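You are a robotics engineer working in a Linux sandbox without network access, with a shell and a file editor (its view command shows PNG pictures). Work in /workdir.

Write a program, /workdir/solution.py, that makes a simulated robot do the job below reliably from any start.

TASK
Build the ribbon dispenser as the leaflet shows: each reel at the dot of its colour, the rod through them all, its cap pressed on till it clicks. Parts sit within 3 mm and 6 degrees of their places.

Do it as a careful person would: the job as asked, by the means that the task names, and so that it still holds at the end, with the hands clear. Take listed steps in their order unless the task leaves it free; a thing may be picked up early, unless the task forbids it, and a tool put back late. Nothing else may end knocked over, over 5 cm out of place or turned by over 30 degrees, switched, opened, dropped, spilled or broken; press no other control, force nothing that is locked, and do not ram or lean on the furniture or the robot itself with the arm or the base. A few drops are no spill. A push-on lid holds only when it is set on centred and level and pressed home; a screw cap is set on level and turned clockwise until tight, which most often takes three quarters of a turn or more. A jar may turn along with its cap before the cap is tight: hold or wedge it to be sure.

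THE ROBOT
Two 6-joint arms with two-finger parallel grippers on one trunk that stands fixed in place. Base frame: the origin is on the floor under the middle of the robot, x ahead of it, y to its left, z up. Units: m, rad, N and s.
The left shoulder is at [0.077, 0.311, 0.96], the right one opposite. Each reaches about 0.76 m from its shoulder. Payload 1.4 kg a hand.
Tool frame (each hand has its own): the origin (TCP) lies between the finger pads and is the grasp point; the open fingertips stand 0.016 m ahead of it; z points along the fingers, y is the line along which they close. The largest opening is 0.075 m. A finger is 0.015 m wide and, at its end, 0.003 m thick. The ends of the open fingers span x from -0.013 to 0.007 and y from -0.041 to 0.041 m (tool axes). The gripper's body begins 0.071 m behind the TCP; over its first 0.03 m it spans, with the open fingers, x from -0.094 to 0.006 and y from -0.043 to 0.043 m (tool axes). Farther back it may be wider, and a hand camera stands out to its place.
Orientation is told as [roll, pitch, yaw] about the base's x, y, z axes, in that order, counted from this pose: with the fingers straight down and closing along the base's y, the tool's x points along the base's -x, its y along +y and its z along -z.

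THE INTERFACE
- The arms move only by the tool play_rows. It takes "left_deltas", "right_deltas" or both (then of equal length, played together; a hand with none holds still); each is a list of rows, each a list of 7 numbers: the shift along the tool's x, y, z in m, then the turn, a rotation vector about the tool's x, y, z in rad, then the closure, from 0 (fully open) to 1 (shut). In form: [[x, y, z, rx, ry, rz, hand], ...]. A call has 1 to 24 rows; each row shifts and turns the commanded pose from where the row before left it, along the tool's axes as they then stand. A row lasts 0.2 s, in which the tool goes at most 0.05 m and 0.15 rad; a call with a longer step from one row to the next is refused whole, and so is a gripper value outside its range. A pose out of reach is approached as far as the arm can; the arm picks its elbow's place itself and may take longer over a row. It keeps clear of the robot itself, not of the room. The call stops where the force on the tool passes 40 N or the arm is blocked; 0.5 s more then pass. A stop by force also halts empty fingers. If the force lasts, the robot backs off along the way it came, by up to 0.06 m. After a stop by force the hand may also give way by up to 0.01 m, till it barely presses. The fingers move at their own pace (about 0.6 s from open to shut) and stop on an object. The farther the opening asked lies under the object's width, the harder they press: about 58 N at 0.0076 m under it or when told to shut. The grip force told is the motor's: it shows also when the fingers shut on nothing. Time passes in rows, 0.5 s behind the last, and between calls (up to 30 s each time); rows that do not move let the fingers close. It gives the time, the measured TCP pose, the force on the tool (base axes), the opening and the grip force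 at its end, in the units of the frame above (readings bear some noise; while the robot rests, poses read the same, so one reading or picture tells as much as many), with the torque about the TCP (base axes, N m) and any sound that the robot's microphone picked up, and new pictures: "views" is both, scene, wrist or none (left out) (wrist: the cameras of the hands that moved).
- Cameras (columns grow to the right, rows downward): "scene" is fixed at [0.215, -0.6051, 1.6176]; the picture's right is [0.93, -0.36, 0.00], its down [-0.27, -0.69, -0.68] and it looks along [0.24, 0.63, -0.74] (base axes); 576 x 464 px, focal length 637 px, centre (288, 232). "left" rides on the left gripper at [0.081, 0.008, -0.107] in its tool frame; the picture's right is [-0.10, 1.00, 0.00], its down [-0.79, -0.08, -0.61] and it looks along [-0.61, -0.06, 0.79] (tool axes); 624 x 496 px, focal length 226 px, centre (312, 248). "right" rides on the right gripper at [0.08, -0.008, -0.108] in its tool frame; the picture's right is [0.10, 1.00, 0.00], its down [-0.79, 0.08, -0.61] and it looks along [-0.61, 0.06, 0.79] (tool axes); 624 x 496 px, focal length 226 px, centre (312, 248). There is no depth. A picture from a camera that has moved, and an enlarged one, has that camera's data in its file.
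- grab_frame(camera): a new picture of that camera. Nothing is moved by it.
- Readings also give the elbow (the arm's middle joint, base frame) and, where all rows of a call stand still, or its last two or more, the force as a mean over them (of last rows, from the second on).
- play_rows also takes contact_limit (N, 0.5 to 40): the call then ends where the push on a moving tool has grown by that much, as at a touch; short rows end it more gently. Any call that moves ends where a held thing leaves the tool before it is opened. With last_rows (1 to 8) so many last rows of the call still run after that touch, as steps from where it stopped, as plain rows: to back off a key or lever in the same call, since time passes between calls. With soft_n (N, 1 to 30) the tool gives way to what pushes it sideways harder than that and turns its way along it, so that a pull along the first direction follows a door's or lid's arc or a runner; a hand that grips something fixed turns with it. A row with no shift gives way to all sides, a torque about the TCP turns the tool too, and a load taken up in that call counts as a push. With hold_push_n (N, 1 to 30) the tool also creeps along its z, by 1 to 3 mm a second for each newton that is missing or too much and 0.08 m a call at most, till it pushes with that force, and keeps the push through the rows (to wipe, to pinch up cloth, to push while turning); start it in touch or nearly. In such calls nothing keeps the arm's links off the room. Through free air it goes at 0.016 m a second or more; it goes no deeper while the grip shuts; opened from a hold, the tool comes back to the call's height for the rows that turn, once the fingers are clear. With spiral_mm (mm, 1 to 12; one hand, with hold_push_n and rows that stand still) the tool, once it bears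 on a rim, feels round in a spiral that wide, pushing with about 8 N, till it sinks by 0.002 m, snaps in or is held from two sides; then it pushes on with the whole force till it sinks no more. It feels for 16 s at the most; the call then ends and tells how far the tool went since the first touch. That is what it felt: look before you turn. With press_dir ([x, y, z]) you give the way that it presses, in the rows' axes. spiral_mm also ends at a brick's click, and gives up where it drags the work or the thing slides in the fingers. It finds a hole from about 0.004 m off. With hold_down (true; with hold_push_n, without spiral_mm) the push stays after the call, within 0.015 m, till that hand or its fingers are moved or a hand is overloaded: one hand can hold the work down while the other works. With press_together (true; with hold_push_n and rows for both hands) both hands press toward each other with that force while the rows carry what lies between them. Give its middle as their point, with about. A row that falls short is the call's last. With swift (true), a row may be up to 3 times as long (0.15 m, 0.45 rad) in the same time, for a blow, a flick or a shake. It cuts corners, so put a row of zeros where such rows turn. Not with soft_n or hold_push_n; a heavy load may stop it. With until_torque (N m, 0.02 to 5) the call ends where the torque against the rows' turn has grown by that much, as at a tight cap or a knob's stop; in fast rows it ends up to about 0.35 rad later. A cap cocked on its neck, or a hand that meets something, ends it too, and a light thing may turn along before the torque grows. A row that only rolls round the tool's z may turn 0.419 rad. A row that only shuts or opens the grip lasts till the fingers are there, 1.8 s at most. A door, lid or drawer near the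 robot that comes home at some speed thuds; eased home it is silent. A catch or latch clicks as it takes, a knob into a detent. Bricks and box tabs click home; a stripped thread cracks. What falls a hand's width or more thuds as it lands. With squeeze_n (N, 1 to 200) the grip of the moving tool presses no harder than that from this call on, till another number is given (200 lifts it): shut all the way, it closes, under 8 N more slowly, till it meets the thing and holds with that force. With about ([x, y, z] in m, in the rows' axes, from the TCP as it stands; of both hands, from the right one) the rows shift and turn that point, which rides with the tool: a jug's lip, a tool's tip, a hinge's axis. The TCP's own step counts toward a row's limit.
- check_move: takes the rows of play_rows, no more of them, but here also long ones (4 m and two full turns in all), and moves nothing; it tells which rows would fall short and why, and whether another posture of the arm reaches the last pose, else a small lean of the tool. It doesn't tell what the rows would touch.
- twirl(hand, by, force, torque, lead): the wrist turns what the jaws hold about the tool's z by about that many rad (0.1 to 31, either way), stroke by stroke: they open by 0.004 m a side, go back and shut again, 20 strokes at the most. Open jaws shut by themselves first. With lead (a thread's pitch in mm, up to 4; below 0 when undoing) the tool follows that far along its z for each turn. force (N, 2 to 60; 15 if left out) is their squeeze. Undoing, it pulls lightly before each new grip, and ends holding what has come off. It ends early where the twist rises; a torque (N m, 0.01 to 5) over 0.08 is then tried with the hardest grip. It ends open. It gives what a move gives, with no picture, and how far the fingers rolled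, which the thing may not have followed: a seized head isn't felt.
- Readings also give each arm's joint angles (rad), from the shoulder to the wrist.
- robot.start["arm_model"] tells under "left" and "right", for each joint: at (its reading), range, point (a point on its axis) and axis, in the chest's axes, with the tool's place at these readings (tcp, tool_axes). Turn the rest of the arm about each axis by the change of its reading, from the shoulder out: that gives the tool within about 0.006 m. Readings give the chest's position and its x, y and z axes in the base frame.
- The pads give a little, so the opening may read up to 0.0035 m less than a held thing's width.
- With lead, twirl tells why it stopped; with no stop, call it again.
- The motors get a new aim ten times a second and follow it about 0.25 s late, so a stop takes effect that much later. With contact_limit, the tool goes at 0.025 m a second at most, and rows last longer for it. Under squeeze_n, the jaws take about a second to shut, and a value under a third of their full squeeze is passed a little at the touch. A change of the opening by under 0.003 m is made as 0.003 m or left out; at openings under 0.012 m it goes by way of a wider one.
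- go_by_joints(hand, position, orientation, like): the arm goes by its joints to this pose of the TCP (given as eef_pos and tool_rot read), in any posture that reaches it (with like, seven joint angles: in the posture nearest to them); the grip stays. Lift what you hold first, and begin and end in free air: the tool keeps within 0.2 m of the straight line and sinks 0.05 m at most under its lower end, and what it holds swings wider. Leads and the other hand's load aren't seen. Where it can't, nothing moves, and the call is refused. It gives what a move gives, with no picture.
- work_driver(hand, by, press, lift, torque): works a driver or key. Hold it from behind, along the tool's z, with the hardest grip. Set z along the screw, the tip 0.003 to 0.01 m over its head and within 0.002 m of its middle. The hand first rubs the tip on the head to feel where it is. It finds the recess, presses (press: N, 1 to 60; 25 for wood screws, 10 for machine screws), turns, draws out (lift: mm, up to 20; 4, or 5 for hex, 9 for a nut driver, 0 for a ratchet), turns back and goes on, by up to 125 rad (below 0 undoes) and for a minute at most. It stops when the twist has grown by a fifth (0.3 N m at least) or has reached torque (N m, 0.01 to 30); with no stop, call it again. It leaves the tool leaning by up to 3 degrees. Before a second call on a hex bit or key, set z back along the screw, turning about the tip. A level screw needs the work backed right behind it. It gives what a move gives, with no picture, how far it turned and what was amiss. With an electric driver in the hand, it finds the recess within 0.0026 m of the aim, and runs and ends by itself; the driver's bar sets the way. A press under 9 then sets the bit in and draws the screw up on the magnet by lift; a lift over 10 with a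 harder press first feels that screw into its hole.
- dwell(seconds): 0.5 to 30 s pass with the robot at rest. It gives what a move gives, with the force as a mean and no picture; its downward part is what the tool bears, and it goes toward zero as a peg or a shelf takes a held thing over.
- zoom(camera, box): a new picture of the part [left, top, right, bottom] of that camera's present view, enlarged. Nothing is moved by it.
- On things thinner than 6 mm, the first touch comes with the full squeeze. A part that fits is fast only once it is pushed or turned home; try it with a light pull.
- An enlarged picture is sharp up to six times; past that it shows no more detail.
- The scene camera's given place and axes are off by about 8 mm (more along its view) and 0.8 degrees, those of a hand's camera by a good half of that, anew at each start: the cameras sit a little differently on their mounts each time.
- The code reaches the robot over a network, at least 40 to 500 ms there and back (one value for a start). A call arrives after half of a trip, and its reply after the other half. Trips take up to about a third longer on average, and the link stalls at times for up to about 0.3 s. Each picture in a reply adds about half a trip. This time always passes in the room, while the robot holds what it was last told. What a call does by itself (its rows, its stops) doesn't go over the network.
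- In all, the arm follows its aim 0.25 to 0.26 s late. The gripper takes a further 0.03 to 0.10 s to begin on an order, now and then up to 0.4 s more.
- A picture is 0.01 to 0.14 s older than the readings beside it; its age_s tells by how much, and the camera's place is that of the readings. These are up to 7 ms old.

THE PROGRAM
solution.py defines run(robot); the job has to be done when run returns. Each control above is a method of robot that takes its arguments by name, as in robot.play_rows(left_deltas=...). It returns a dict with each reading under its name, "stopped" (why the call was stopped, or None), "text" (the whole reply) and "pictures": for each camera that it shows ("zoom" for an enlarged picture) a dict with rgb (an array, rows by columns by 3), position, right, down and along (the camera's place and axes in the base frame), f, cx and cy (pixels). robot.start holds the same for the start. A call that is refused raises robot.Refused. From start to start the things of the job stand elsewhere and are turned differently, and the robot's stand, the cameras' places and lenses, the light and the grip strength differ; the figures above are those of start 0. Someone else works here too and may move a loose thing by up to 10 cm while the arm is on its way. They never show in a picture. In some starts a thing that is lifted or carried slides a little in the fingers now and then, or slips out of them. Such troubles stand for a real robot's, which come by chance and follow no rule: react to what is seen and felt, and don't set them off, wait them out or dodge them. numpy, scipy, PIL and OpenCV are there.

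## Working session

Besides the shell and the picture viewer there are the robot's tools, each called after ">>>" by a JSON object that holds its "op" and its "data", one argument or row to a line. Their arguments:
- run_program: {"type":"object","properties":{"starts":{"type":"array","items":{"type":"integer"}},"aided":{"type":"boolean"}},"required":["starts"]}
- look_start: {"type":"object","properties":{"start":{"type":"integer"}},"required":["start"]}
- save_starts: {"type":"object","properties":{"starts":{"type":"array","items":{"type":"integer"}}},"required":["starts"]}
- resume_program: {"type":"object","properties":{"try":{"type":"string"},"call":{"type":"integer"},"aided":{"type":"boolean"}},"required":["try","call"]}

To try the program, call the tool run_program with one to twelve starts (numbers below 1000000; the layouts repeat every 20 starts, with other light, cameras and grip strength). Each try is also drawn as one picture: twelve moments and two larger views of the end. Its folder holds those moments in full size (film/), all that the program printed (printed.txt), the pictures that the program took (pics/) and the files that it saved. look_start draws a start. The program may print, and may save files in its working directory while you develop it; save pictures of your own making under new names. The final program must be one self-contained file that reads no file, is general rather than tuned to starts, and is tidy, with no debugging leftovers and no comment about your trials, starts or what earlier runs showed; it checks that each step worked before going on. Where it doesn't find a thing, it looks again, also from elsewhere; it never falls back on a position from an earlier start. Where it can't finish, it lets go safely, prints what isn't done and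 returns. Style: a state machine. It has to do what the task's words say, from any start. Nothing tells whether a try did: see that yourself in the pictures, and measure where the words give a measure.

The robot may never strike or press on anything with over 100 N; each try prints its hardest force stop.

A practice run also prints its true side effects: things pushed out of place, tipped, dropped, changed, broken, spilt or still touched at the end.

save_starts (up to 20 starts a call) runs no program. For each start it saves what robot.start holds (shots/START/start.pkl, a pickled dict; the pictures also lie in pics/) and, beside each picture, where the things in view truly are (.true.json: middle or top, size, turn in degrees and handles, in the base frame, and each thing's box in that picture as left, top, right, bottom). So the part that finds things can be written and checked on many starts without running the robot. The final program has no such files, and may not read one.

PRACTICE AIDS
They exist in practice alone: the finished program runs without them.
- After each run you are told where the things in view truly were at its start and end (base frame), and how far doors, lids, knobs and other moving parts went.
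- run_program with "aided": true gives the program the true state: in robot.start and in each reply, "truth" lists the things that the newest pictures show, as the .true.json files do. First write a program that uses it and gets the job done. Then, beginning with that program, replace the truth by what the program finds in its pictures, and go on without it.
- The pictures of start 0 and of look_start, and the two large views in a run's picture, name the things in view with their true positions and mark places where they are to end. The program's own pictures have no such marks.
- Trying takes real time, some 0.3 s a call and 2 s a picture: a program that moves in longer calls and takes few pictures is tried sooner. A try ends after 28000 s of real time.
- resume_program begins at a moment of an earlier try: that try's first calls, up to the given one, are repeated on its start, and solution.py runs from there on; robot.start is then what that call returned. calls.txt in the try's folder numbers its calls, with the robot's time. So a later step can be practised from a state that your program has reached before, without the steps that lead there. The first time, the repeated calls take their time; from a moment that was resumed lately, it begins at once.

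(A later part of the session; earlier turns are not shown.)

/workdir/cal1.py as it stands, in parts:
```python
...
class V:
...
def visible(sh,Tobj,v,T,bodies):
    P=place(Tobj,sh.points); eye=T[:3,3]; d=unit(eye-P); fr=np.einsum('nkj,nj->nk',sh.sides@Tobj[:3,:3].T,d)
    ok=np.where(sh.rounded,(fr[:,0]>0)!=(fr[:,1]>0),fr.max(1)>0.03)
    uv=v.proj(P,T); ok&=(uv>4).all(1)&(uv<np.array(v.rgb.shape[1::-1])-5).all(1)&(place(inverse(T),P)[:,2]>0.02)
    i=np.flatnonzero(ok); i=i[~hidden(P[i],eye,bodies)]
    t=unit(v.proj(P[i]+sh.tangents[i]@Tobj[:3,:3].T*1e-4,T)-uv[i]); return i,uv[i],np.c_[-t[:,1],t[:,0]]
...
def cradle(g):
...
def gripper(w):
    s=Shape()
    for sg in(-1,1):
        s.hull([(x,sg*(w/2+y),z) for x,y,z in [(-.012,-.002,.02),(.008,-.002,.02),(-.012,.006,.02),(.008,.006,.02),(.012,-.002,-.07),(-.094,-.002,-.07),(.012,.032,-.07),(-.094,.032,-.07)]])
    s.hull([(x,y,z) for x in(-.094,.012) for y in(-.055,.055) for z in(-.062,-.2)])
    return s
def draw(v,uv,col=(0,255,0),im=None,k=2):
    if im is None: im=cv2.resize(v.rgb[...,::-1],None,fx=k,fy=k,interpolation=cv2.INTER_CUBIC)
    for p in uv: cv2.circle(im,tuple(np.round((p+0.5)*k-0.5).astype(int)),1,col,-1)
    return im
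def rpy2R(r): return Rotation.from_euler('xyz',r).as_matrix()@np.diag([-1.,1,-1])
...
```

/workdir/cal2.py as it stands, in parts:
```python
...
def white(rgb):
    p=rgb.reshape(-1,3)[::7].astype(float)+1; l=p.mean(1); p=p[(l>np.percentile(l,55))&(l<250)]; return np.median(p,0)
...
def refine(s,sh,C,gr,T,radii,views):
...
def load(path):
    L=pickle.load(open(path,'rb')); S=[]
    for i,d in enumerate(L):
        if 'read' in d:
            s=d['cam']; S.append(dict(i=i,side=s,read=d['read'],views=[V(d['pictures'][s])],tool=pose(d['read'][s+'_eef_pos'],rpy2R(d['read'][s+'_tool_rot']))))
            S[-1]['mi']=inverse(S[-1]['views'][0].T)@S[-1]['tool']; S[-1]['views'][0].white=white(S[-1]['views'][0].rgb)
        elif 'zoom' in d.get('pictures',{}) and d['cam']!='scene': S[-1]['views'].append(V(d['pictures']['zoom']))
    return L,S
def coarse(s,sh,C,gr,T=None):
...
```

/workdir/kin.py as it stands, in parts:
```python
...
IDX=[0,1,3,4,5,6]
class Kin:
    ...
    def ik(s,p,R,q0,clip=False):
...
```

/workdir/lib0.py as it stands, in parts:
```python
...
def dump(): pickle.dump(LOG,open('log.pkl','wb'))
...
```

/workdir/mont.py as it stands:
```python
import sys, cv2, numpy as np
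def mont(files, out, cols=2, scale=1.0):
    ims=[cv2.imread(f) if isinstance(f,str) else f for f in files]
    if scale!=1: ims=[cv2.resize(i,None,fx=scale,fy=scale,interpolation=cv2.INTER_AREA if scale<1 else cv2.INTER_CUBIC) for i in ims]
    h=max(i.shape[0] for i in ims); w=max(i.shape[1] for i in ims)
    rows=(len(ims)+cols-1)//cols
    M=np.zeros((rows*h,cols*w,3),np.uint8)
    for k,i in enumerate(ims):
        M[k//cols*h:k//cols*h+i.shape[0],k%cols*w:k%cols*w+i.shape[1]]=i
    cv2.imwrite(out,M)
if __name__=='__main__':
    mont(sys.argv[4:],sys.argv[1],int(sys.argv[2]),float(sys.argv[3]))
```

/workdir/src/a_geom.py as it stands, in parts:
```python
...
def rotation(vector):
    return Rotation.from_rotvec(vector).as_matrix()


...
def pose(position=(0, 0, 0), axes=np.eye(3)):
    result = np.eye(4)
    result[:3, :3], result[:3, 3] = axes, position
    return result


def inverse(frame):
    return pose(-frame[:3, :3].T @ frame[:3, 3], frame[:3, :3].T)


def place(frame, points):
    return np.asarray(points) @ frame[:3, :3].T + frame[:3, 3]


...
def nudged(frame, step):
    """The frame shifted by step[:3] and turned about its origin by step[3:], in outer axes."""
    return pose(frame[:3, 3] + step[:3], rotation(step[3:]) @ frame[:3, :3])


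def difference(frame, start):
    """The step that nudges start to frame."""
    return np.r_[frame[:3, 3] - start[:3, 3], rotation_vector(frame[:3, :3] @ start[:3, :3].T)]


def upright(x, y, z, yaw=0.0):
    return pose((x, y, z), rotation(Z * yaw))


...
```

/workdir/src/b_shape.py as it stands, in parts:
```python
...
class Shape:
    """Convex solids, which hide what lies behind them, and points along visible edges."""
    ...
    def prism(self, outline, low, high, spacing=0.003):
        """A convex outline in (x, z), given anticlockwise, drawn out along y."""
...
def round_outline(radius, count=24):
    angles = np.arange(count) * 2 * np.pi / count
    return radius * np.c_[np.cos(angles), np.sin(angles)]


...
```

View /workdir/v/a.png

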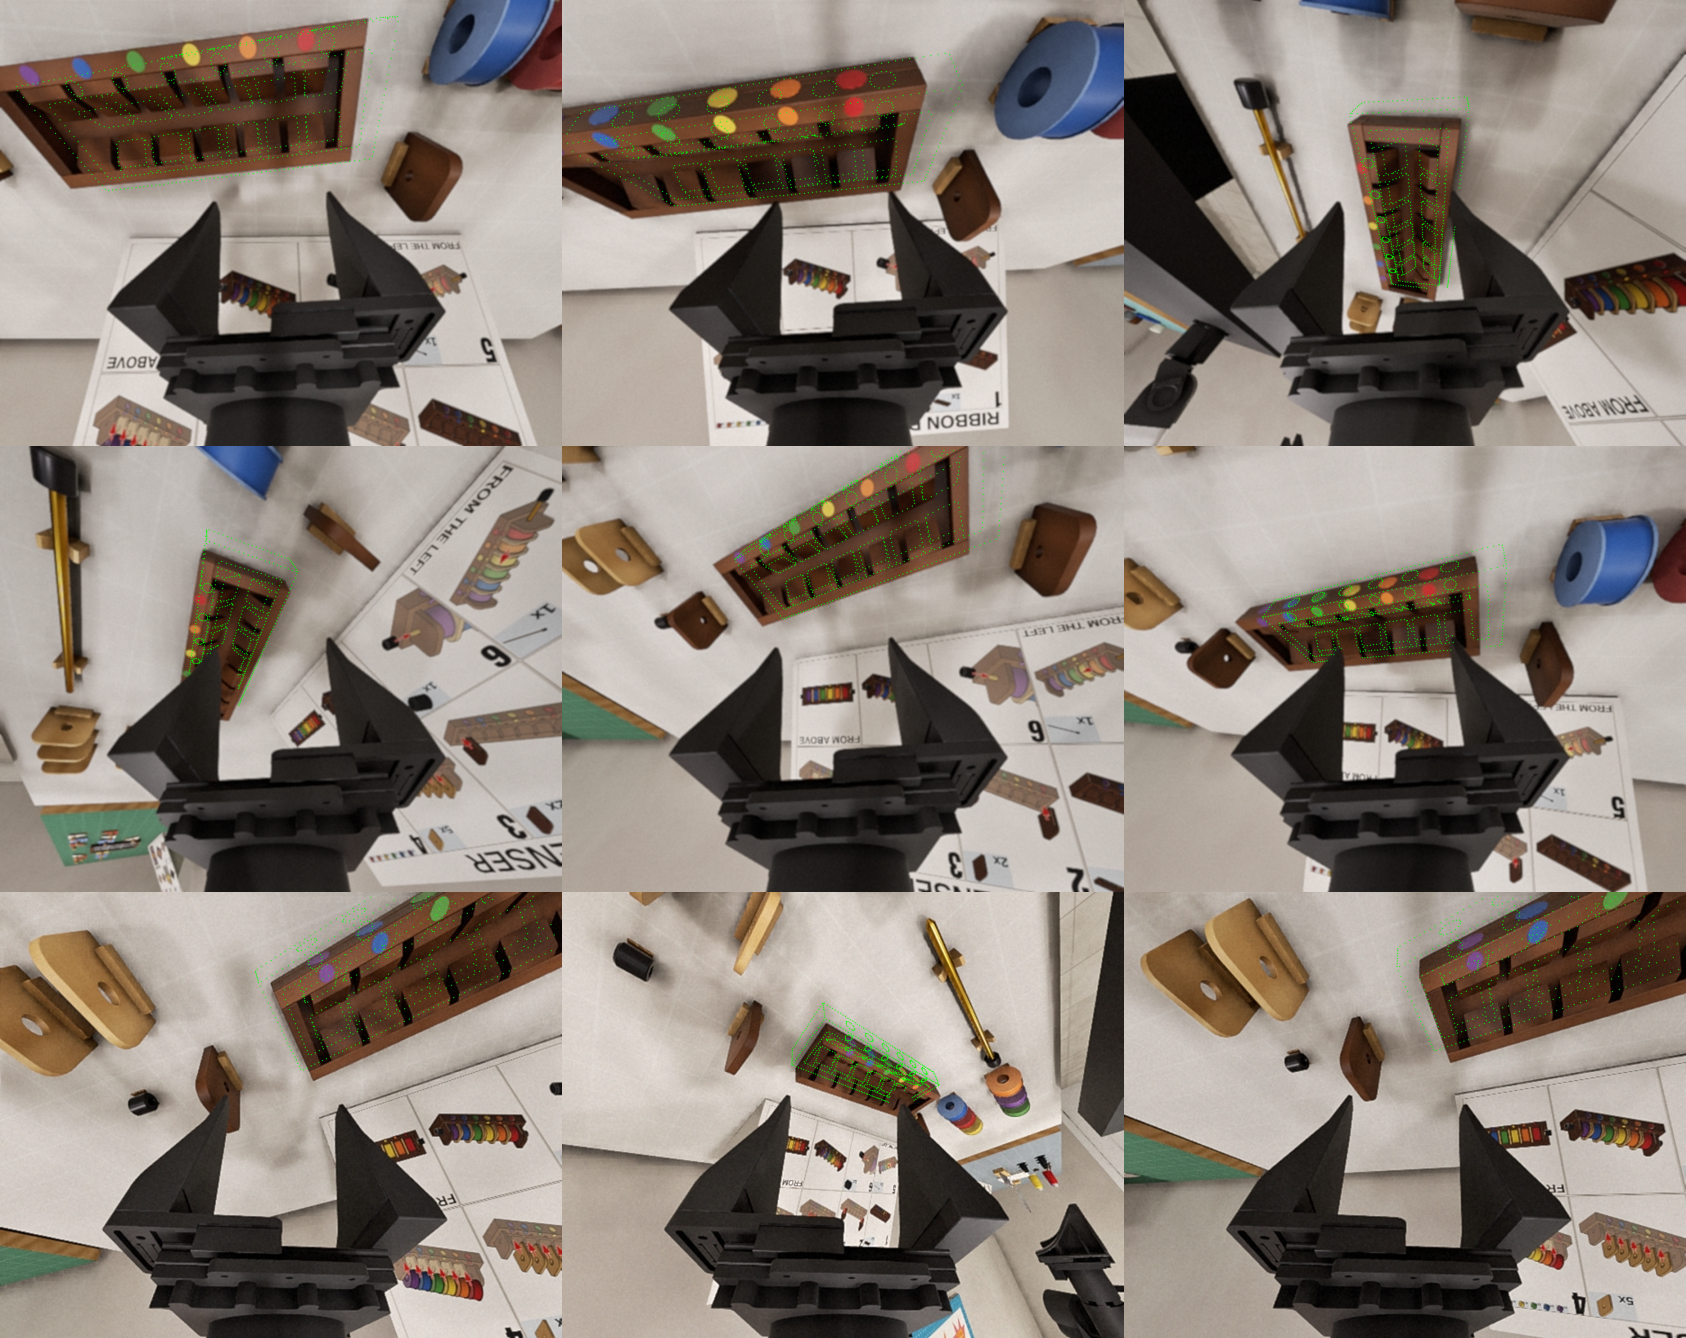

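```bash
cd /workdir; sed -i 's/for z in(-.062,-.2)/for z in(-.062,-.14)/' cal1.py; time python3 cal2.py
```

```text
[0.62 0.46 0.48 0.58 0.56 0.45 0.69 0.6  0.44 0.47 0.49 0.57 0.47 0.61 0.54 0.5  0.46 0.59 0.63 0.45 0.53 0.6  0.54 0.56 0.57 0.51 0.53 0.56 0.56 0.43 0.45 0.55 0.44]
{'L': 243.0, 'W': 84.43, 'H': 30.11, 't': 12.01, 'te': 11.47, 'P': 33.77, 'bw': 27.57, 'hb': 28.71, 'bi': 22.85, 'b0': 6.7, 'hbase': 12.65, 'rd': 5.02, 'ud': 36.35, 'hd': 29.93, 'rs': 6.99, 'zs': 13.77, 'us': 42.33} 1.0312085954643915
{'L': 243.0, 'W': 84.41, 'H': 30.09, 't': 11.98, 'te': 11.5, 'P': 34.16, 'bw': 27.82, 'hb': 29.4, 'bi': 22.8, 'b0': 6.71, 'hbase': 13.28, 'rd': 5.12, 'ud': 36.36, 'hd': 30.27, 'rs': 7.05, 'zs': 13.42, 'us': 42.35} 0.7512361679578499
{'L': 243.0, 'W': 84.5, 'H': 29.96, 't': 12.11, 'te': 11.53, 'P': 34.2, 'bw': 27.8, 'hb': 29.28, 'bi': 22.81, 'b0': 6.71, 'hbase': 13.39, 'rd': 5.08, 'ud': 36.41, 'hd': 30.29, 'rs': 7.09, 'zs': 13.01, 'us': 42.13} 0.6625241005990764
{'L': 243.0, 'W': 84.33, 'H': 29.75, 't': 12.08, 'te': 11.53, 'P': 34.22, 'bw': 27.81, 'hb': 29.12, 'bi': 22.78, 'b0': 6.7, 'hbase': 13.25, 'rd': 5.07, 'ud': 36.36, 'hd': 30.08, 'rs': 7.01, 'zs': 12.53, 'us': 41.77} 0.5993134647922752
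{'L': 243.0, 'W': 84.21, 'H': 29.65, 't': 12.06, 'te': 11.48, 'P': 34.24, 'bw': 27.79, 'hb': 29.04, 'bi': 22.75, 'b0': 6.69, 'hbase': 13.22, 'rd': 5.05, 'ud': 36.29, 'hd': 30.0, 'rs': 6.97, 'zs': 12.23, 'us': 41.42} 0.5907694478015794
{'L': 243.0, 'W': 84.1, 'H': 29.61, 't': 12.01, 'te': 11.44, 'P': 34.25, 'bw': 27.81, 'hb': 28.98, 'bi': 22.74, 'b0': 6.69, 'hbase': 13.21, 'rd': 5.03, 'ud': 36.25, 'hd': 29.94, 'rs': 6.9, 'zs': 11.84, 'us': 41.12} 0.5663369762652761
[0.61 0.58 0.7  0.82 0.77 0.54 0.82 0.64 0.55 0.67 0.68 0.75 0.58 0.72 0.65 0.57 0.61 0.68 0.72 0.68 0.74 0.79 0.67 0.79 0.81 0.72 0.59 0.71 0.78 0.68 0.54 0.68 0.69]
real	0m10.908s
user	0m11.509s
sys	0m0.272s
```

```bash
cd /workdir; sed -i 's/^G0=.*/G0=dict(L=243,W=84,H=30,t=12,te=12,P=34.3,bw=27.3,hb=29,bi=22.5,b0=6.5,hbase=12,rd=5,ud=36,hd=30.3,rs=7.5,zs=15,us=42.3)/' cal1.py; time python3 cal2.py
```

```text
[0.63 0.5  0.5  0.72 0.65 0.53 0.8  0.68 0.46 0.63 0.51 0.65 0.54 0.71 0.46 0.51 0.5  0.56 0.61 0.58 0.61 0.69 0.54 0.7  0.72 0.61 0.63 0.62 0.76 0.63 0.57 0.6  0.51]
{'L': 243.0, 'W': 83.69, 'H': 27.67, 't': 12.11, 'te': 11.57, 'P': 34.42, 'bw': 27.6, 'hb': 27.82, 'bi': 22.46, 'b0': 6.63, 'hbase': 11.79, 'rd': 5.02, 'ud': 36.1, 'hd': 28.43, 'rs': 7.99, 'zs': 14.62, 'us': 42.5} 0.4789236683258917
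{'L': 243.0, 'W': 83.85, 'H': 26.98, 't': 12.35, 'te': 11.59, 'P': 34.43, 'bw': 27.62, 'hb': 27.27, 'bi': 22.45, 'b0': 6.61, 'hbase': 11.47, 'rd': 5.03, 'ud': 36.14, 'hd': 27.83, 'rs': 8.1, 'zs': 14.33, 'us': 42.61} 0.37616129263417886
{'L': 243.0, 'W': 83.86, 'H': 26.95, 't': 12.41, 'te': 11.61, 'P': 34.43, 'bw': 27.63, 'hb': 27.26, 'bi': 22.44, 'b0': 6.61, 'hbase': 11.45, 'rd': 5.04, 'ud': 36.11, 'hd': 27.81, 'rs': 8.12, 'zs': 14.34, 'us': 42.64} 0.36161591103141355
{'L': 243.0, 'W': 83.87, 'H': 26.9, 't': 12.45, 'te': 11.63, 'P': 34.43, 'bw': 27.63, 'hb': 27.24, 'bi': 22.43, 'b0': 6.6, 'hbase': 11.43, 'rd': 5.03, 'ud': 36.09, 'hd': 27.77, 'rs': 8.12, 'zs': 14.34, 'us': 42.65} 0.3515102746033516
{'L': 243.0, 'W': 83.87, 'H': 26.9, 't': 12.47, 'te': 11.64, 'P': 34.43, 'bw': 27.63, 'hb': 27.24, 'bi': 22.43, 'b0': 6.6, 'hbase': 11.42, 'rd': 5.03, 'ud': 36.09, 'hd': 27.77, 'rs': 8.12, 'zs': 14.34, 'us': 42.65} 0.3510635306904926
{'L': 243.0, 'W': 83.86, 'H': 26.86, 't': 12.45, 'te': 11.66, 'P': 34.42, 'bw': 27.64, 'hb': 27.21, 'bi': 22.42, 'b0': 6.6, 'hbase': 11.39, 'rd': 5.03, 'ud': 36.08, 'hd': 27.74, 'rs': 8.11, 'zs': 14.31, 'us': 42.65} 0.34565782810309564
[0.85 0.82 0.82 0.81 0.8  0.58 0.84 0.78 0.82 0.8  0.74 0.79 0.84 0.78 0.7  0.84 0.79 0.73 0.85 0.9  0.87 0.9  0.87 0.91 0.81 0.89 0.89 0.9  0.85 0.92 0.92 0.89 0.89]
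real	0m11.430s
user	0m12.059s
sys	0m0.236s
```

View /workdir/v/a.png

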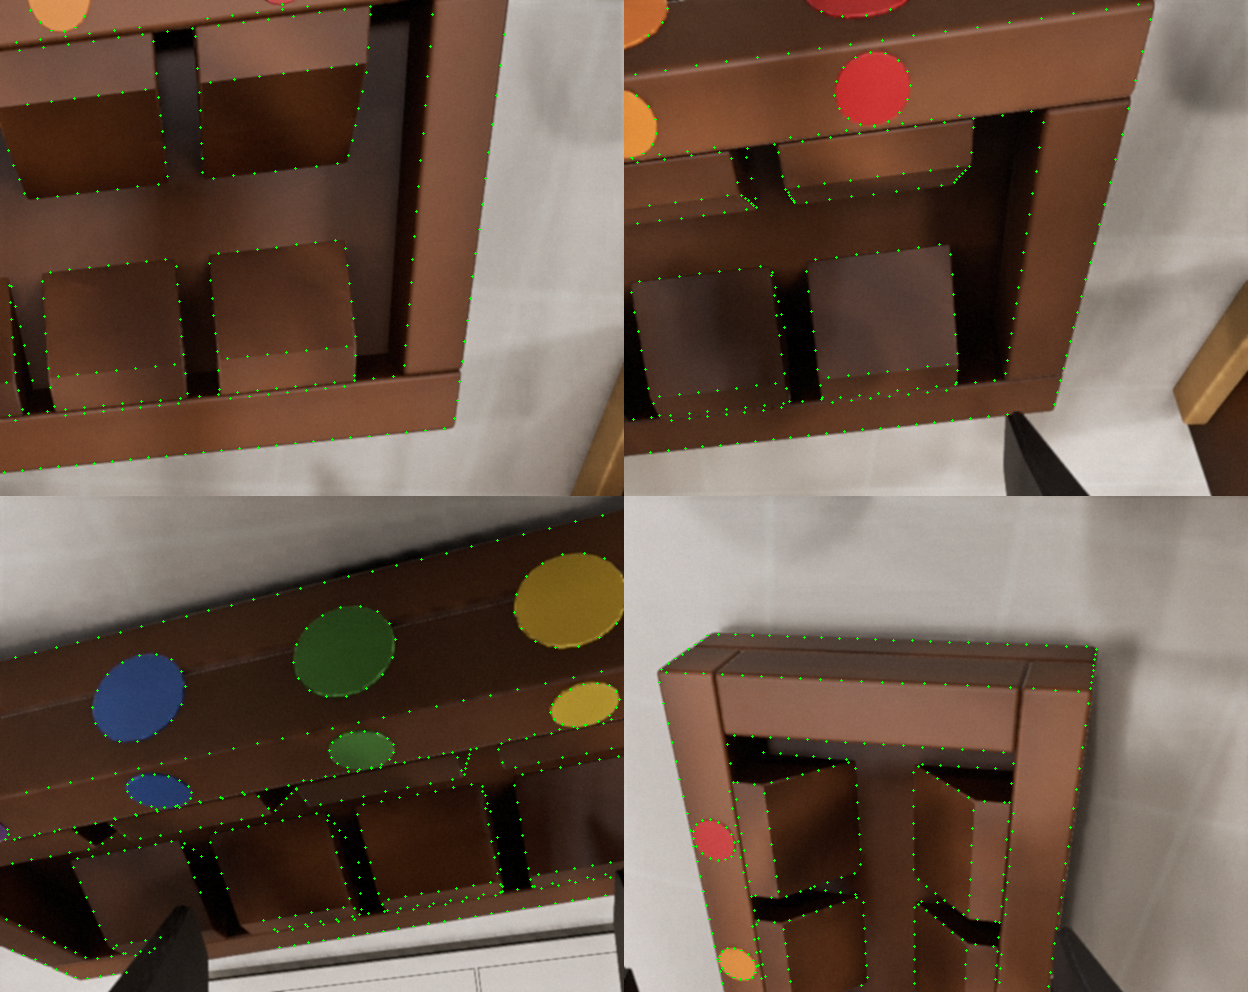

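```bash
cd /workdir
cat > cal3.py <<'E'
from cal2 import *
from kin import Kin,IDX
G=dict(L=243.0,W=83.8,H=27.6,t=12.4,te=11.7,P=34.4,bw=27.6,hb=27.9,bi=22.4,b0=6.6,hbase=12,rd=5,ud=36.05,hd=28.4,rs=8.05,zs=15,us=42.5)
L,S=load('runs/006_start10/log.pkl'); C=upright(0.406,0.005,0.74,np.radians(8)); sh=cradle(G); gr=gripper(0.075)
_,S0=pickle.load(open('v/S.pkl','rb')); S0={s['i']:s for s in S0}; S=[s for s in S if s['i'] in S0]
for s in S:
    s['T'],s['q']=max([refine(s,sh,C,gr,S0[s['i']]['T'],[4,3,2,2,1.5,1.5],s['views'][:1]),coarse(s,sh,C,gr)],key=lambda r:r[1]); s['Tr']=s['views'][0].T; del s['views']
    q=np.array(s['read'][s['side']+'_joint angles'])[IDX]
    d=difference(s['T']@s['mi'],s['tool']); Rt=s['tool'][:3,:3]
    print(s['side'][0],s['i'],round(s['q'],2),'q',q,'dp',d[:3]*1e3,'dr',np.degrees(d[3:]),'dr tool',np.degrees(d[3:]@Rt))
pickle.dump((L[0]['arm_model'],S),open('v/S2.pkl','wb'))
E
python3 cal3.py
```

```text
l 6 0.84 q [0.53 0.86 1.19 0.99 1.63 0.63] dp [ 6.08 18.25 -7.98] dr [1.05 4.58 2.3 ] dr tool [-1.77  4.42 -2.17]
l 11 0.74 q [0.68 0.51 1.89 0.36 1.91 0.72] dp [  9.45  22.56 -13.7 ] dr [1.16 4.66 1.71] dr tool [-2.28  4.49 -0.77]
l 16 0.67 q [0.93 0.6  1.8  0.26 2.11 0.79] dp [ 14.08  25.08 -17.71] dr [2.31 4.28 1.15] dr tool [-2.51  4.28  0.56]
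l 20 0.8 q [ 0.58  0.81  1.3   1.1   1.37 -0.84] dp [ 9.16  9.55 -6.42] dr [1.55 4.3  2.57] dr tool [ 3.69  1.68 -3.33]
l 25 0.78 q [ 0.44  0.34  2.07  0.35  1.1  -0.87] dp [ 7.73  7.99 -8.41] dr [0.42 5.36 1.55] dr tool [ 3.44  1.37 -4.19]
l 29 0.78 q [0.59 0.52 1.74 0.53 1.61 0.92] dp [  7.06  21.57 -13.21] dr [1.03 5.18 1.86] dr tool [-3.18  4.03 -2.24]
l 32 0.83 q [ 0.61  0.43  1.74  0.69  1.68 -0.36] dp [  9.94  14.42 -11.56] dr [1.01 4.85 2.14] dr tool [ 2.91  4.05 -2.07]
l 35 0.79 q [0.62 0.71 1.18 0.98 1.52 0.42] dp [  9.84  20.03 -11.62] dr [1.5  5.02 2.12] dr tool [-1.    4.84 -2.73]
l 38 0.78 q [0.61 0.41 1.92 0.45 1.57 0.54] dp [  7.5   18.12 -12.17] dr [1.25 5.12 1.5 ] dr tool [-1.46  4.84 -2.1 ]
l 41 0.8 q [0.7  0.65 1.18 1.23 1.93 0.7 ] dp [ 8.67 20.81 -8.06] dr [1.43 4.28 2.58] dr tool [-2.02  4.67 -1.05]
l 44 0.74 q [0.67 0.53 1.69 0.56 1.73 0.13] dp [  9.66  17.15 -12.58] dr [1.29 4.58 1.58] dr tool [ 0.51  4.79 -1.39]
l 47 0.77 q [ 0.46  0.28  1.78  0.74  1.49 -0.04] dp [ 8.09 12.48 -9.51] dr [0.58 5.38 1.67] dr tool [ 1.45  4.81 -2.6 ]
l 50 0.78 q [0.76 0.52 1.62 0.72 2.03 0.68] dp [ 10.16  22.59 -11.92] dr [1.53 4.41 1.94] dr tool [-2.04  4.62 -0.27]
l 53 0.77 q [ 0.53  0.34  1.76  0.92  1.38 -0.38] dp [ 8.22 10.84 -6.46] dr [1.18 5.13 2.21] dr tool [ 2.84  3.69 -3.28]
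l 56 0.66 q [ 0.77  0.34  1.88  0.39  1.64 -0.14] dp [ 13.77  10.18 -14.74] dr [1.89 4.97 1.47] dr tool [ 1.76  4.83 -2.  ]
l 59 0.75 q [0.78 0.5  1.74 0.56 1.92 0.73] dp [  9.84  22.28 -13.6 ] dr [1.74 4.57 1.66] dr tool [-2.32  4.58 -0.55]
l 62 0.73 q [0.48 0.18 2.13 0.48 1.69 0.81] dp [  3.45  16.7  -12.28] dr [0.49 4.78 1.58] dr tool [-2.62  4.04 -1.55]
l 65 0.75 q [0.49 0.31 1.88 0.74 1.81 0.95] dp [ 4.29 12.2  -8.45] dr [0.45 5.07 2.33] dr tool [-3.38  4.2  -1.51]
l 68 0.84 q [0.59 0.55 1.43 0.89 1.81 0.74] dp [  5.89  19.92 -11.19] dr [0.85 4.47 2.08] dr tool [-2.33  4.2  -1.41]
r 83 0.87 q [0.55 0.1  2.12 0.34 1.7  0.54] dp [  4.56 -10.46 -18.64] dr [-1.76  4.08  0.38] dr tool [ 1.64  4.11 -0.54]
r 86 0.87 q [0.34 0.52 1.74 0.62 1.56 0.75] dp [ -2.06  -6.91 -13.01] dr [-0.5   4.    0.23] dr tool [2.04 3.48 0.05]
r 89 0.89 q [ 0.41  0.15  1.96  0.7   1.33 -0.22] dp [  1.6   -8.31 -13.54] dr [-1.25  4.13 -0.11] dr tool [-1.31  3.91  1.29]
r 92 0.87 q [0.48 0.42 1.79 0.64 1.86 0.83] dp [  0.78 -12.61 -14.27] dr [-1.01  4.31  0.03] dr tool [ 2.39  3.61 -0.93]
r 95 0.9 q [ 0.71  0.22  1.98  0.62  1.73 -0.25] dp [  6.51 -14.65 -14.17] dr [-2.51  4.06 -0.23] dr tool [-1.77  4.43 -0.31]
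r 98 0.81 q [ 0.66  0.5   1.45  0.92  1.73 -0.25] dp [  5.87 -12.62 -13.64] dr [-2.19  4.2   0.28] dr tool [-2.    4.23 -0.77]
r 101 0.89 q [ 0.64  0.24  1.84  0.59  1.55 -0.01] dp [  5.32 -10.44 -17.48] dr [-2.41  3.97  0.5 ] dr tool [-0.65  4.62 -0.13]
r 104 0.88 q [0.67 0.7  1.39 0.79 1.82 0.49] dp [  5.48 -16.48 -13.99] dr [-2.04  4.03 -0.01] dr tool [ 1.27  4.26 -0.83]
r 107 0.88 q [0.56 0.65 1.46 0.85 1.72 0.49] dp [  1.35 -13.07 -12.89] dr [-1.51  4.2   0.09] dr tool [ 1.19  4.27 -0.59]
r 110 0.85 q [ 0.56  0.7   1.24  0.98  1.49 -0.2 ] dp [  4.81 -13.71 -12.81] dr [-1.72  3.98 -0.18] dr tool [-1.46  4.03  0.68]
r 113 0.85 q [0.49 0.26 2.14 0.31 1.71 0.66] dp [  1.44  -9.01 -16.43] dr [-1.27  4.17  0.57] dr tool [ 1.8   3.94 -0.73]
r 116 0.86 q [0.77 0.3  2.07 0.37 1.85 0.75] dp [  7.04 -15.56 -16.95] dr [-2.53  3.86  0.2 ] dr tool [ 2.35  3.82 -1.11]
r 119 0.88 q [0.74 0.64 1.27 0.9  1.92 0.38] dp [  5.92 -14.87 -14.94] dr [-2.42  3.81  0.31] dr tool [ 0.76  4.18 -1.54]
r 122 0.89 q [0.57 0.29 1.82 0.78 1.98 0.83] dp [  0.53 -11.84 -13.82] dr [-1.5   4.41  0.22] dr tool [ 2.29  3.66 -1.75]
```

```bash
cd /workdir; cat > cal4.py <<'E'
from cal1 import *
from kin import Kin,IDX
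am,S=pickle.load(open('v/S2.pkl','rb')); C=upright(0.406,0.005,0.74,np.radians(8))
K={s:Kin(am[s],np.array([0,0,0.96])) for s in am}
def frames(k,q):
    R=np.eye(3); t=np.zeros(3); P=[];A=[]
    for i in range(6):
        p=R@k.pt[i]+t; a=R@k.ax[i]; P.append(p);A.append(a); Q=rotation(a*(q[i]-k.at[i])); R=Q@R; t=Q@(t-p)+p
    return np.array(P),np.array(A),pose(R@k.tcp+t,R@k.R)
def grav(k,q):
    P,A,T=frames(k,q); ms=[(1.2,(P[1]+P[2])/2,1),(1.0,(P[2]+P[3])/2,2),(0.4,P[4],3),(0.4,P[5],4),(0.7,place(T,[-0.04,0,-0.1]),5)]
    return np.array([sum(np.cross(c-P[j],-9.81*m*Z)@A[j] for m,c,l in ms if l>=j) for j in range(6)])
for s in S:
    k=K[s['side']]; s['qq']=k.ik(s['tool'][:3,3],s['tool'][:3,:3],np.array(s['read'][s['side']+'_joint angles'])[IDX])[0]; s['g']=grav(k,s['qq'])
print(np.array([s['g'] for s in S]).mean(0),np.array([s['g'] for s in S]).std(0))
def res(x,mode,raw=False):
    out=[]; Cn=nudged(C,np.r_[x[0],x[1],0,0,0,x[2]])@inverse(C)
    for s in S:
        o=3+(0 if s['side']=='left' else 24); y=x[o:o+24]
        q=s['qq']+y[:6]+(y[12:18]*s['g'] if 'g' in mode else 0)
        T=frames(K[s['side']],q)[2]@inverse(s['mi'])@pose(y[6:9],rotation(y[9:12]))
        if 'b' in mode: T=nudged(pose((.06,.3 if s['side']=='left' else -.3,.92)),y[18:24])@inverse(pose((.06,.3 if s['side']=='left' else -.3,.92)))@T
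        d=difference(Cn@s['T']@s['mi'],T@s['mi']); out.append(np.r_[d[:3]*1e3,np.degrees(d[3:])])
    if raw: return np.array(out)
    pr=np.r_[.0004,.0004,.006,np.tile(np.r_[[.05]*6,[.003]*3,[.006]*3,[.02]*6,[.002]*3,[.005]*3],2)]
    return np.r_[(np.array(out)/[.5,.5,.5,.2,.2,.2]).ravel(),x/pr]
for mode in('','g','gb'):
    r=least_squares(res,np.zeros(51),args=(mode,),x_scale=1e-3,loss='soft_l1'); x=r.x; e=res(x,mode,True)
    print(mode,'rms L',e[:19].std(0),'R',e[19:].std(0),x[:3]*1e3)
    for o in(3,27): print('  off deg',np.degrees(x[o:o+6]),'mount',x[o+6:o+9]*1e3,np.degrees(x[o+9:o+12]),'c mrad/Nm',x[o+12:o+18]*1e3,x[o+18:o+24]*1e3)
    if mode=='g': print(np.c_[[s['i'] for s in S],e])
E
python3 cal4.py
```

```text
[ 0.    8.69  5.22  0.62 -0.06 -0.  ] [0.   1.35 0.23 0.2  0.11 0.  ]
 rms L [0.77 2.03 1.19 0.11 0.23 0.18] R [0.89 1.06 0.49 0.08 0.12 0.2 ] [-15.73  -0.14   3.73]
  off deg [-1.42  0.89  0.21  3.63 -1.78  1.04] mount [ 5.4  -0.07  4.57] [0.03 0.23 0.03] c mrad/Nm [ 0. -0.  0.  0. -0.  0.] [-0. -0.  0.  0. -0.  0.]
  off deg [-0.63  0.5   0.42  3.11 -0.74 -0.82] mount [-1.55 -5.72  4.1 ] [0.38 0.17 0.17] c mrad/Nm [0. 0. 0. 0. 0. 0.] [0. 0. 0. 0. 0. 0.]
g rms L [0.65 2.08 1.16 0.17 0.17 0.18] R [0.85 1.17 0.44 0.09 0.07 0.2 ] [-13.07  -0.06   5.65]
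  off deg [-1.65  1.59 -1.09  3.67 -1.79  0.94] mount [ 5.28 -0.66  5.29] [-0.03  0.21  0.03] c mrad/Nm [ 0.   -0.75  2.07 10.15  6.4   1.61] [ 0. -0.  0.  0. -0.  0.]
  off deg [-0.82  1.76 -1.02  3.26 -0.73 -1.11] mount [-1.61 -5.17  3.53] [0.34 0.23 0.22] c mrad/Nm [-0.   -1.28  2.41 -1.57  7.7  -0.3 ] [0. 0. 0. 0. 0. 0.]
[[  6.    -0.16  -1.17   0.79   0.29  -0.16   0.02]
 [ 11.     1.27   1.44  -0.68  -0.15  -0.12   0.01]
 [ 16.     0.12   1.82  -2.85  -0.01   0.04  -0.31]
 [ 20.     0.82  -0.96   1.17   0.54  -0.19  -0.  ]
 [ 25.    -0.08   0.52   1.83  -0.03  -0.13  -0.17]
 [ 29.     0.9    2.     0.16  -0.04   0.06   0.03]
 [ 32.     0.11   0.03  -0.42  -0.03   0.03   0.22]
 [ 35.     0.25   1.28  -0.07   0.25   0.06   0.13]
 [ 38.    -0.35   0.14   0.01   0.01   0.02  -0.31]
 [ 41.    -0.61   0.11  -0.3    0.09  -0.09   0.31]
 [ 44.    -0.59  -1.11  -0.45  -0.04  -0.24  -0.21]
 [ 47.     0.16  -1.09   1.53   0.07   0.15  -0.2 ]
 [ 50.     0.05   0.88  -1.01  -0.03  -0.07   0.07]
 [ 53.    -0.38  -0.09   1.51   0.31   0.18  -0.04]
 [ 56.     1.13  -5.91  -0.44  -0.08   0.08  -0.01]
 [ 59.    -0.19   0.5   -1.48  -0.02  -0.01  -0.16]
 [ 62.    -0.47  -0.15  -0.36  -0.01  -0.44  -0.24]
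 [ 65.     1.09  -5.78   1.67  -0.02   0.11   0.28]
 [ 68.    -1.08  -0.41   0.6   -0.07  -0.41   0.14]
 [ 83.     0.32  -0.51   0.12   0.14  -0.03   0.01]
 [ 86.    -0.82   1.47   0.6   -0.05  -0.12   0.06]
 [ 89.    -0.34  -0.17   0.49  -0.03  -0.06  -0.32]
 [ 92.     0.32  -1.2    0.66   0.12  -0.01  -0.14]
 [ 95.     0.71  -1.19  -0.39   0.04   0.02  -0.32]
 [ 98.    -0.11   1.72   0.03   0.06   0.13   0.22]
 [101.    -0.49   1.17  -0.77  -0.12   0.09   0.23]
 [104.     1.39  -1.37   0.01  -0.11   0.02  -0.12]
 [107.    -0.02   0.27  -0.58  -0.14   0.02   0.04]
 [110.     1.17  -0.54   0.1   -0.09   0.01  -0.29]
 [113.     0.02   0.95  -0.17   0.12  -0.01   0.28]
 [116.     1.82  -2.34  -0.66  -0.05   0.1   -0.05]
 [119.    -0.9    0.79   0.01  -0.04  -0.15   0.21]
 [122.    -1.07   0.59   0.29   0.05  -0.03   0.14]]
gb rms L [0.63 1.97 0.58 0.12 0.18 0.16] R [0.8  0.98 0.33 0.06 0.08 0.19] [-0.17 -0.06  4.29]
  off deg [-1.45  0.58 -0.11  3.73 -2.66  1.27] mount [ 5.81 -0.3   5.04] [ 0.03  0.16 -0.01] c mrad/Nm [ 0.   -0.22  0.15  6.54  0.95  2.18] [15.54  1.49 -0.87 18.26 -4.9   0.21]
  off deg [-0.67  1.28 -0.    3.32 -1.07 -0.79] mount [-2.07 -5.5   3.71] [0.25 0.2  0.22] c mrad/Nm [-0.   -0.69  0.82 -1.   17.35 -0.35] [15.91  0.23 -0.59 -3.3  -8.56 -0.12]
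```

```bash
cd /workdir; cat > src/c_parts.py <<'E'
def plate_outline(height,rad=0.012,w=0.029,ch=0.0015):
    a=np.linspace(0,np.pi/2,5)
    right=[(w-ch,0),(w,ch)]+[(w-rad+rad*np.cos(t),height-rad+rad*np.sin(t)) for t in a]
    return right+[(-x,z) for x,z in right[::-1]]
E
cat > cal5.py <<'E'
from cal2 import *
exec(open('src/c_parts.py').read())
L,S=load('runs/006_start10/log.pkl'); am,S2=pickle.load(open('v/S2.pkl','rb')); S2={s['i']:s for s in S2}
def plate(h,t):
    s=Shape(); s.prism(plate_outline(h),-t/2,t/2); return s
eb=plate(.066,.009); dv=plate(.054,.006); rl=Shape(); rl.prism(round_outline(.0245),-.012,.012)
B=[(eb,upright(.44,y,.74)) for y in(.19,-.19)]+[(dv,upright(x,y,.74)) for x,y in[(.255,-.19),(.255,-.245),(.35,-.22),(.35,-.275)]]+[(rl,upright(x,y,.7645)) for x in(.255,.35) for y in(.19,.252)]
ims=[]
for s in S:
    if s['i'] in(6,29,86,92):
        v=s['views'][0]; T=S2[s['i']]['T']; ims.append(draw(v,np.vstack([visible(sh,P,v,T,B)[1] for sh,P in B]))[:600])
mont(ims,'v/a.png',2,0.7)
E
python3 cal5.py
```

```text
(no output)
```

View /workdir/v/a.png

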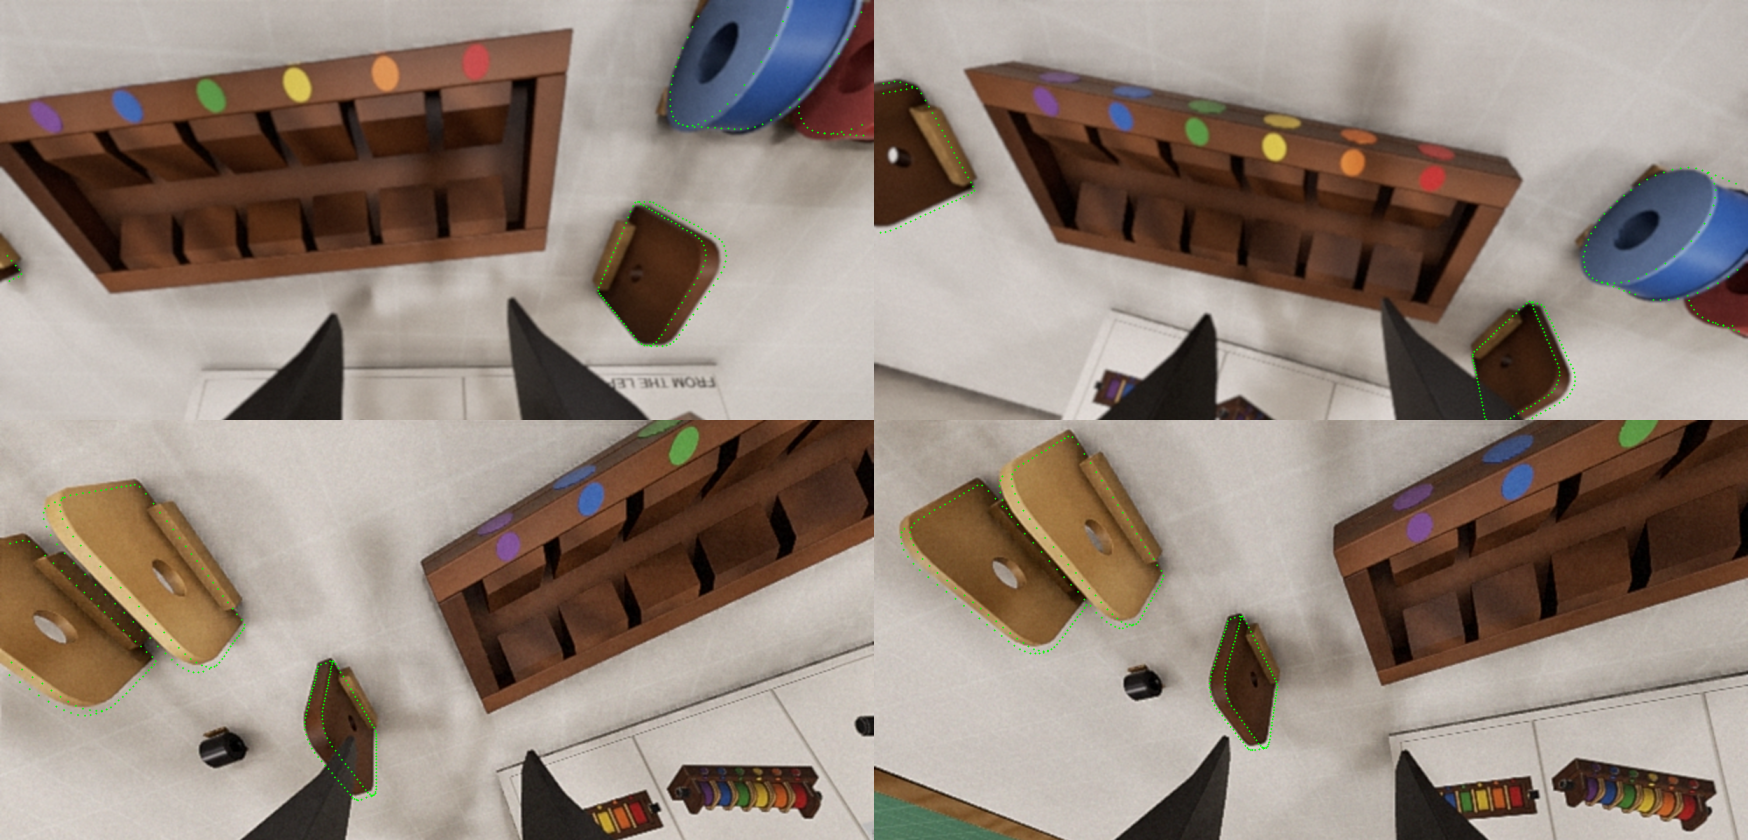

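```bash
cd /workdir
cat > cal6.py <<'E'
from cal2 import *
R={'left':[],'right':[]}
for st in range(20):
    d=pickle.load(open(f'shots/{st}/start.pkl','rb'))
    for s in('left','right'):
        v=V(d['pictures'][s]); tool=pose(d[s+'_eef_pos'],rpy2R(d[s+'_tool_rot'])); M=inverse(tool)@v.T
        if st<2: print(s,M[:3].round(4).tolist(),v.f)
        w=white(v.rgb); n=v.img/w; m=((n.mean(2)<0.42)&(np.abs(np.log((n[...,0]+.02)/(n[...,2]+.02)))<0.25)).astype(np.uint8); m=cv2.morphologyEx(m,cv2.MORPH_OPEN,np.ones((2,2),np.uint8))
        m[:185]=0; k,lab=cv2.connectedComponents(m); m=lab==lab[420,312]; out=[]
        for a,b in((215,290),(335,410)):
            r=np.flatnonzero(m[:,a:b].any(1))[0]; u=a+np.flatnonzero(m[r+1,a:b]).mean()-0.5
            ray=M[:3,:3]@np.r_[(np.array([u+.5,r-0.5])-v.c)/v.f,1]; out+=list((M[:3,3]+ray*(0.016-M[2,3])/ray[2])[:2]*1e3)
        R[s].append(out+[v.f])
for s in R: a=np.array(R[s]); print(s,np.median(a,0),a.std(0)); print(a[10])
E
python3 cal6.py; P=runs/004_start10/pics; python3 - <<'E'
import cv2,numpy as np
from mont import mont
a=cv2.imread('runs/004_start10/pics/052_left.png')[190:370,100:520]; b=cv2.imread('runs/004_start10/pics/063_left.png')[190:370,100:520]
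f=lambda a:(255*(a/255.)**0.5).astype(np.uint8)
mont([f(a),f(b)],'v/a.png',1,3)
E
```

```text
left [[-0.0975, -0.7862, -0.6102, 0.0804], [0.9952, -0.0766, -0.0603, 0.0068], [0.0007, -0.6132, 0.79, -0.1077]] 226.3
right [[0.0979, -0.786, -0.6104, 0.0799], [0.9952, 0.0777, 0.0596, -0.0083], [0.0006, -0.6133, 0.7899, -0.1073]] 226.3
left [[-0.0962, -0.7868, -0.6096, 0.0796], [0.9954, -0.0756, -0.0594, 0.0072], [0.0006, -0.6125, 0.7904, -0.1082]] 226.3
right [[0.0993, -0.7873, -0.6085, 0.0795], [0.9951, 0.0799, 0.059, -0.0083], [0.0021, -0.6113, 0.7914, -0.1071]] 226.3
left [  4.95 -38.62   5.4   39.98 226.3 ] [29.83  8.9  28.56  4.51  0.  ]
[  7.43 -47.64   5.8   35.48 226.3 ]
right [  5.05 -39.92   4.06  40.8  226.3 ] [ 4.94  3.72 39.94 21.56  0.  ]
[ -1.41 -39.27  -1.83  46.01 226.3 ]
```

View /workdir/v/a.png

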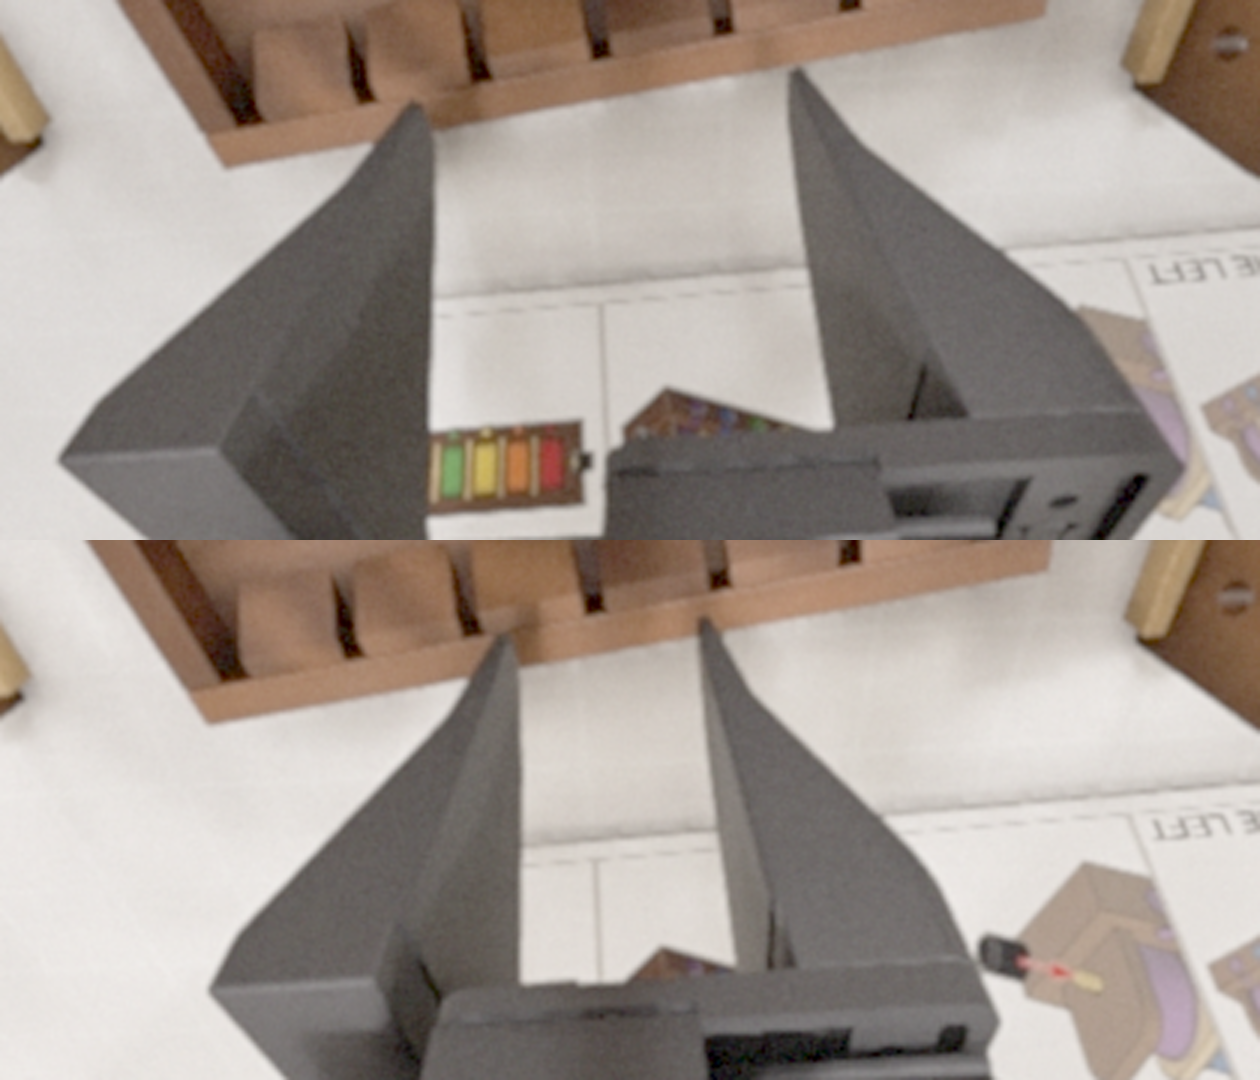

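```bash
cd /workdir; cat > cal7.py <<'E'
from cal2 import *
import json,collections
D=collections.defaultdict(list); Ws=[]
for st in range(20):
    d=pickle.load(open(f'shots/{st}/start.pkl','rb'))
    for s in('left','right','scene'):
        rgb=d['pictures'][s]['rgb']; w=white(rgb); Ws.append(w); n=cv2.GaussianBlur(rgb.astype(np.float32),(0,0),0.8)/w.astype(np.float32); hsv=cv2.cvtColor(n,cv2.COLOR_RGB2HSV); hsv[...,0]=(hsv[...,0]+60)%360-60
        for t in json.load(open(f'shots/{st}/pics/000_{s}.true.json'))['things']:
            l,tp,r,b=t['box']; a,c=(r-l)//4,(b-tp)//4
            p=hsv[max(0,tp+c):b-c,max(0,l+a):r-a].reshape(-1,3)
            if len(p)<12: continue
            if t['name']=='rod cap': p=p[p[:,2]<0.45]
            else: p=p[(p[:,1]>0.25)&(p[:,2]>0.1)]
            if len(p)>8: D[t['name']].append(np.percentile(p,[15,50,85],axis=0))
Ws=np.array(Ws); print('white',np.percentile(Ws,[0,10,50,90,100],axis=0))
for k,a in D.items():
    a=np.array(a); print(k.ljust(18),len(a),*[f"{n}: {np.percentile(a[:,0,i],15):.2f} [{np.percentile(a[:,1,i],10):.2f} {np.median(a[:,1,i]):.2f} {np.percentile(a[:,1,i],90):.2f}] {np.percentile(a[:,2,i],85):.2f} |" for i,n in enumerate('HSV')])
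E
python3 cal7.py
```

```text
Traceback (most recent call last):
  File "/workdir/cal7.py", line 9, in <module>
    l,tp,r,b=t['box']; a,c=(r-l)//4,(b-tp)//4
             ~^^^^^^^
KeyError: 'box'
```

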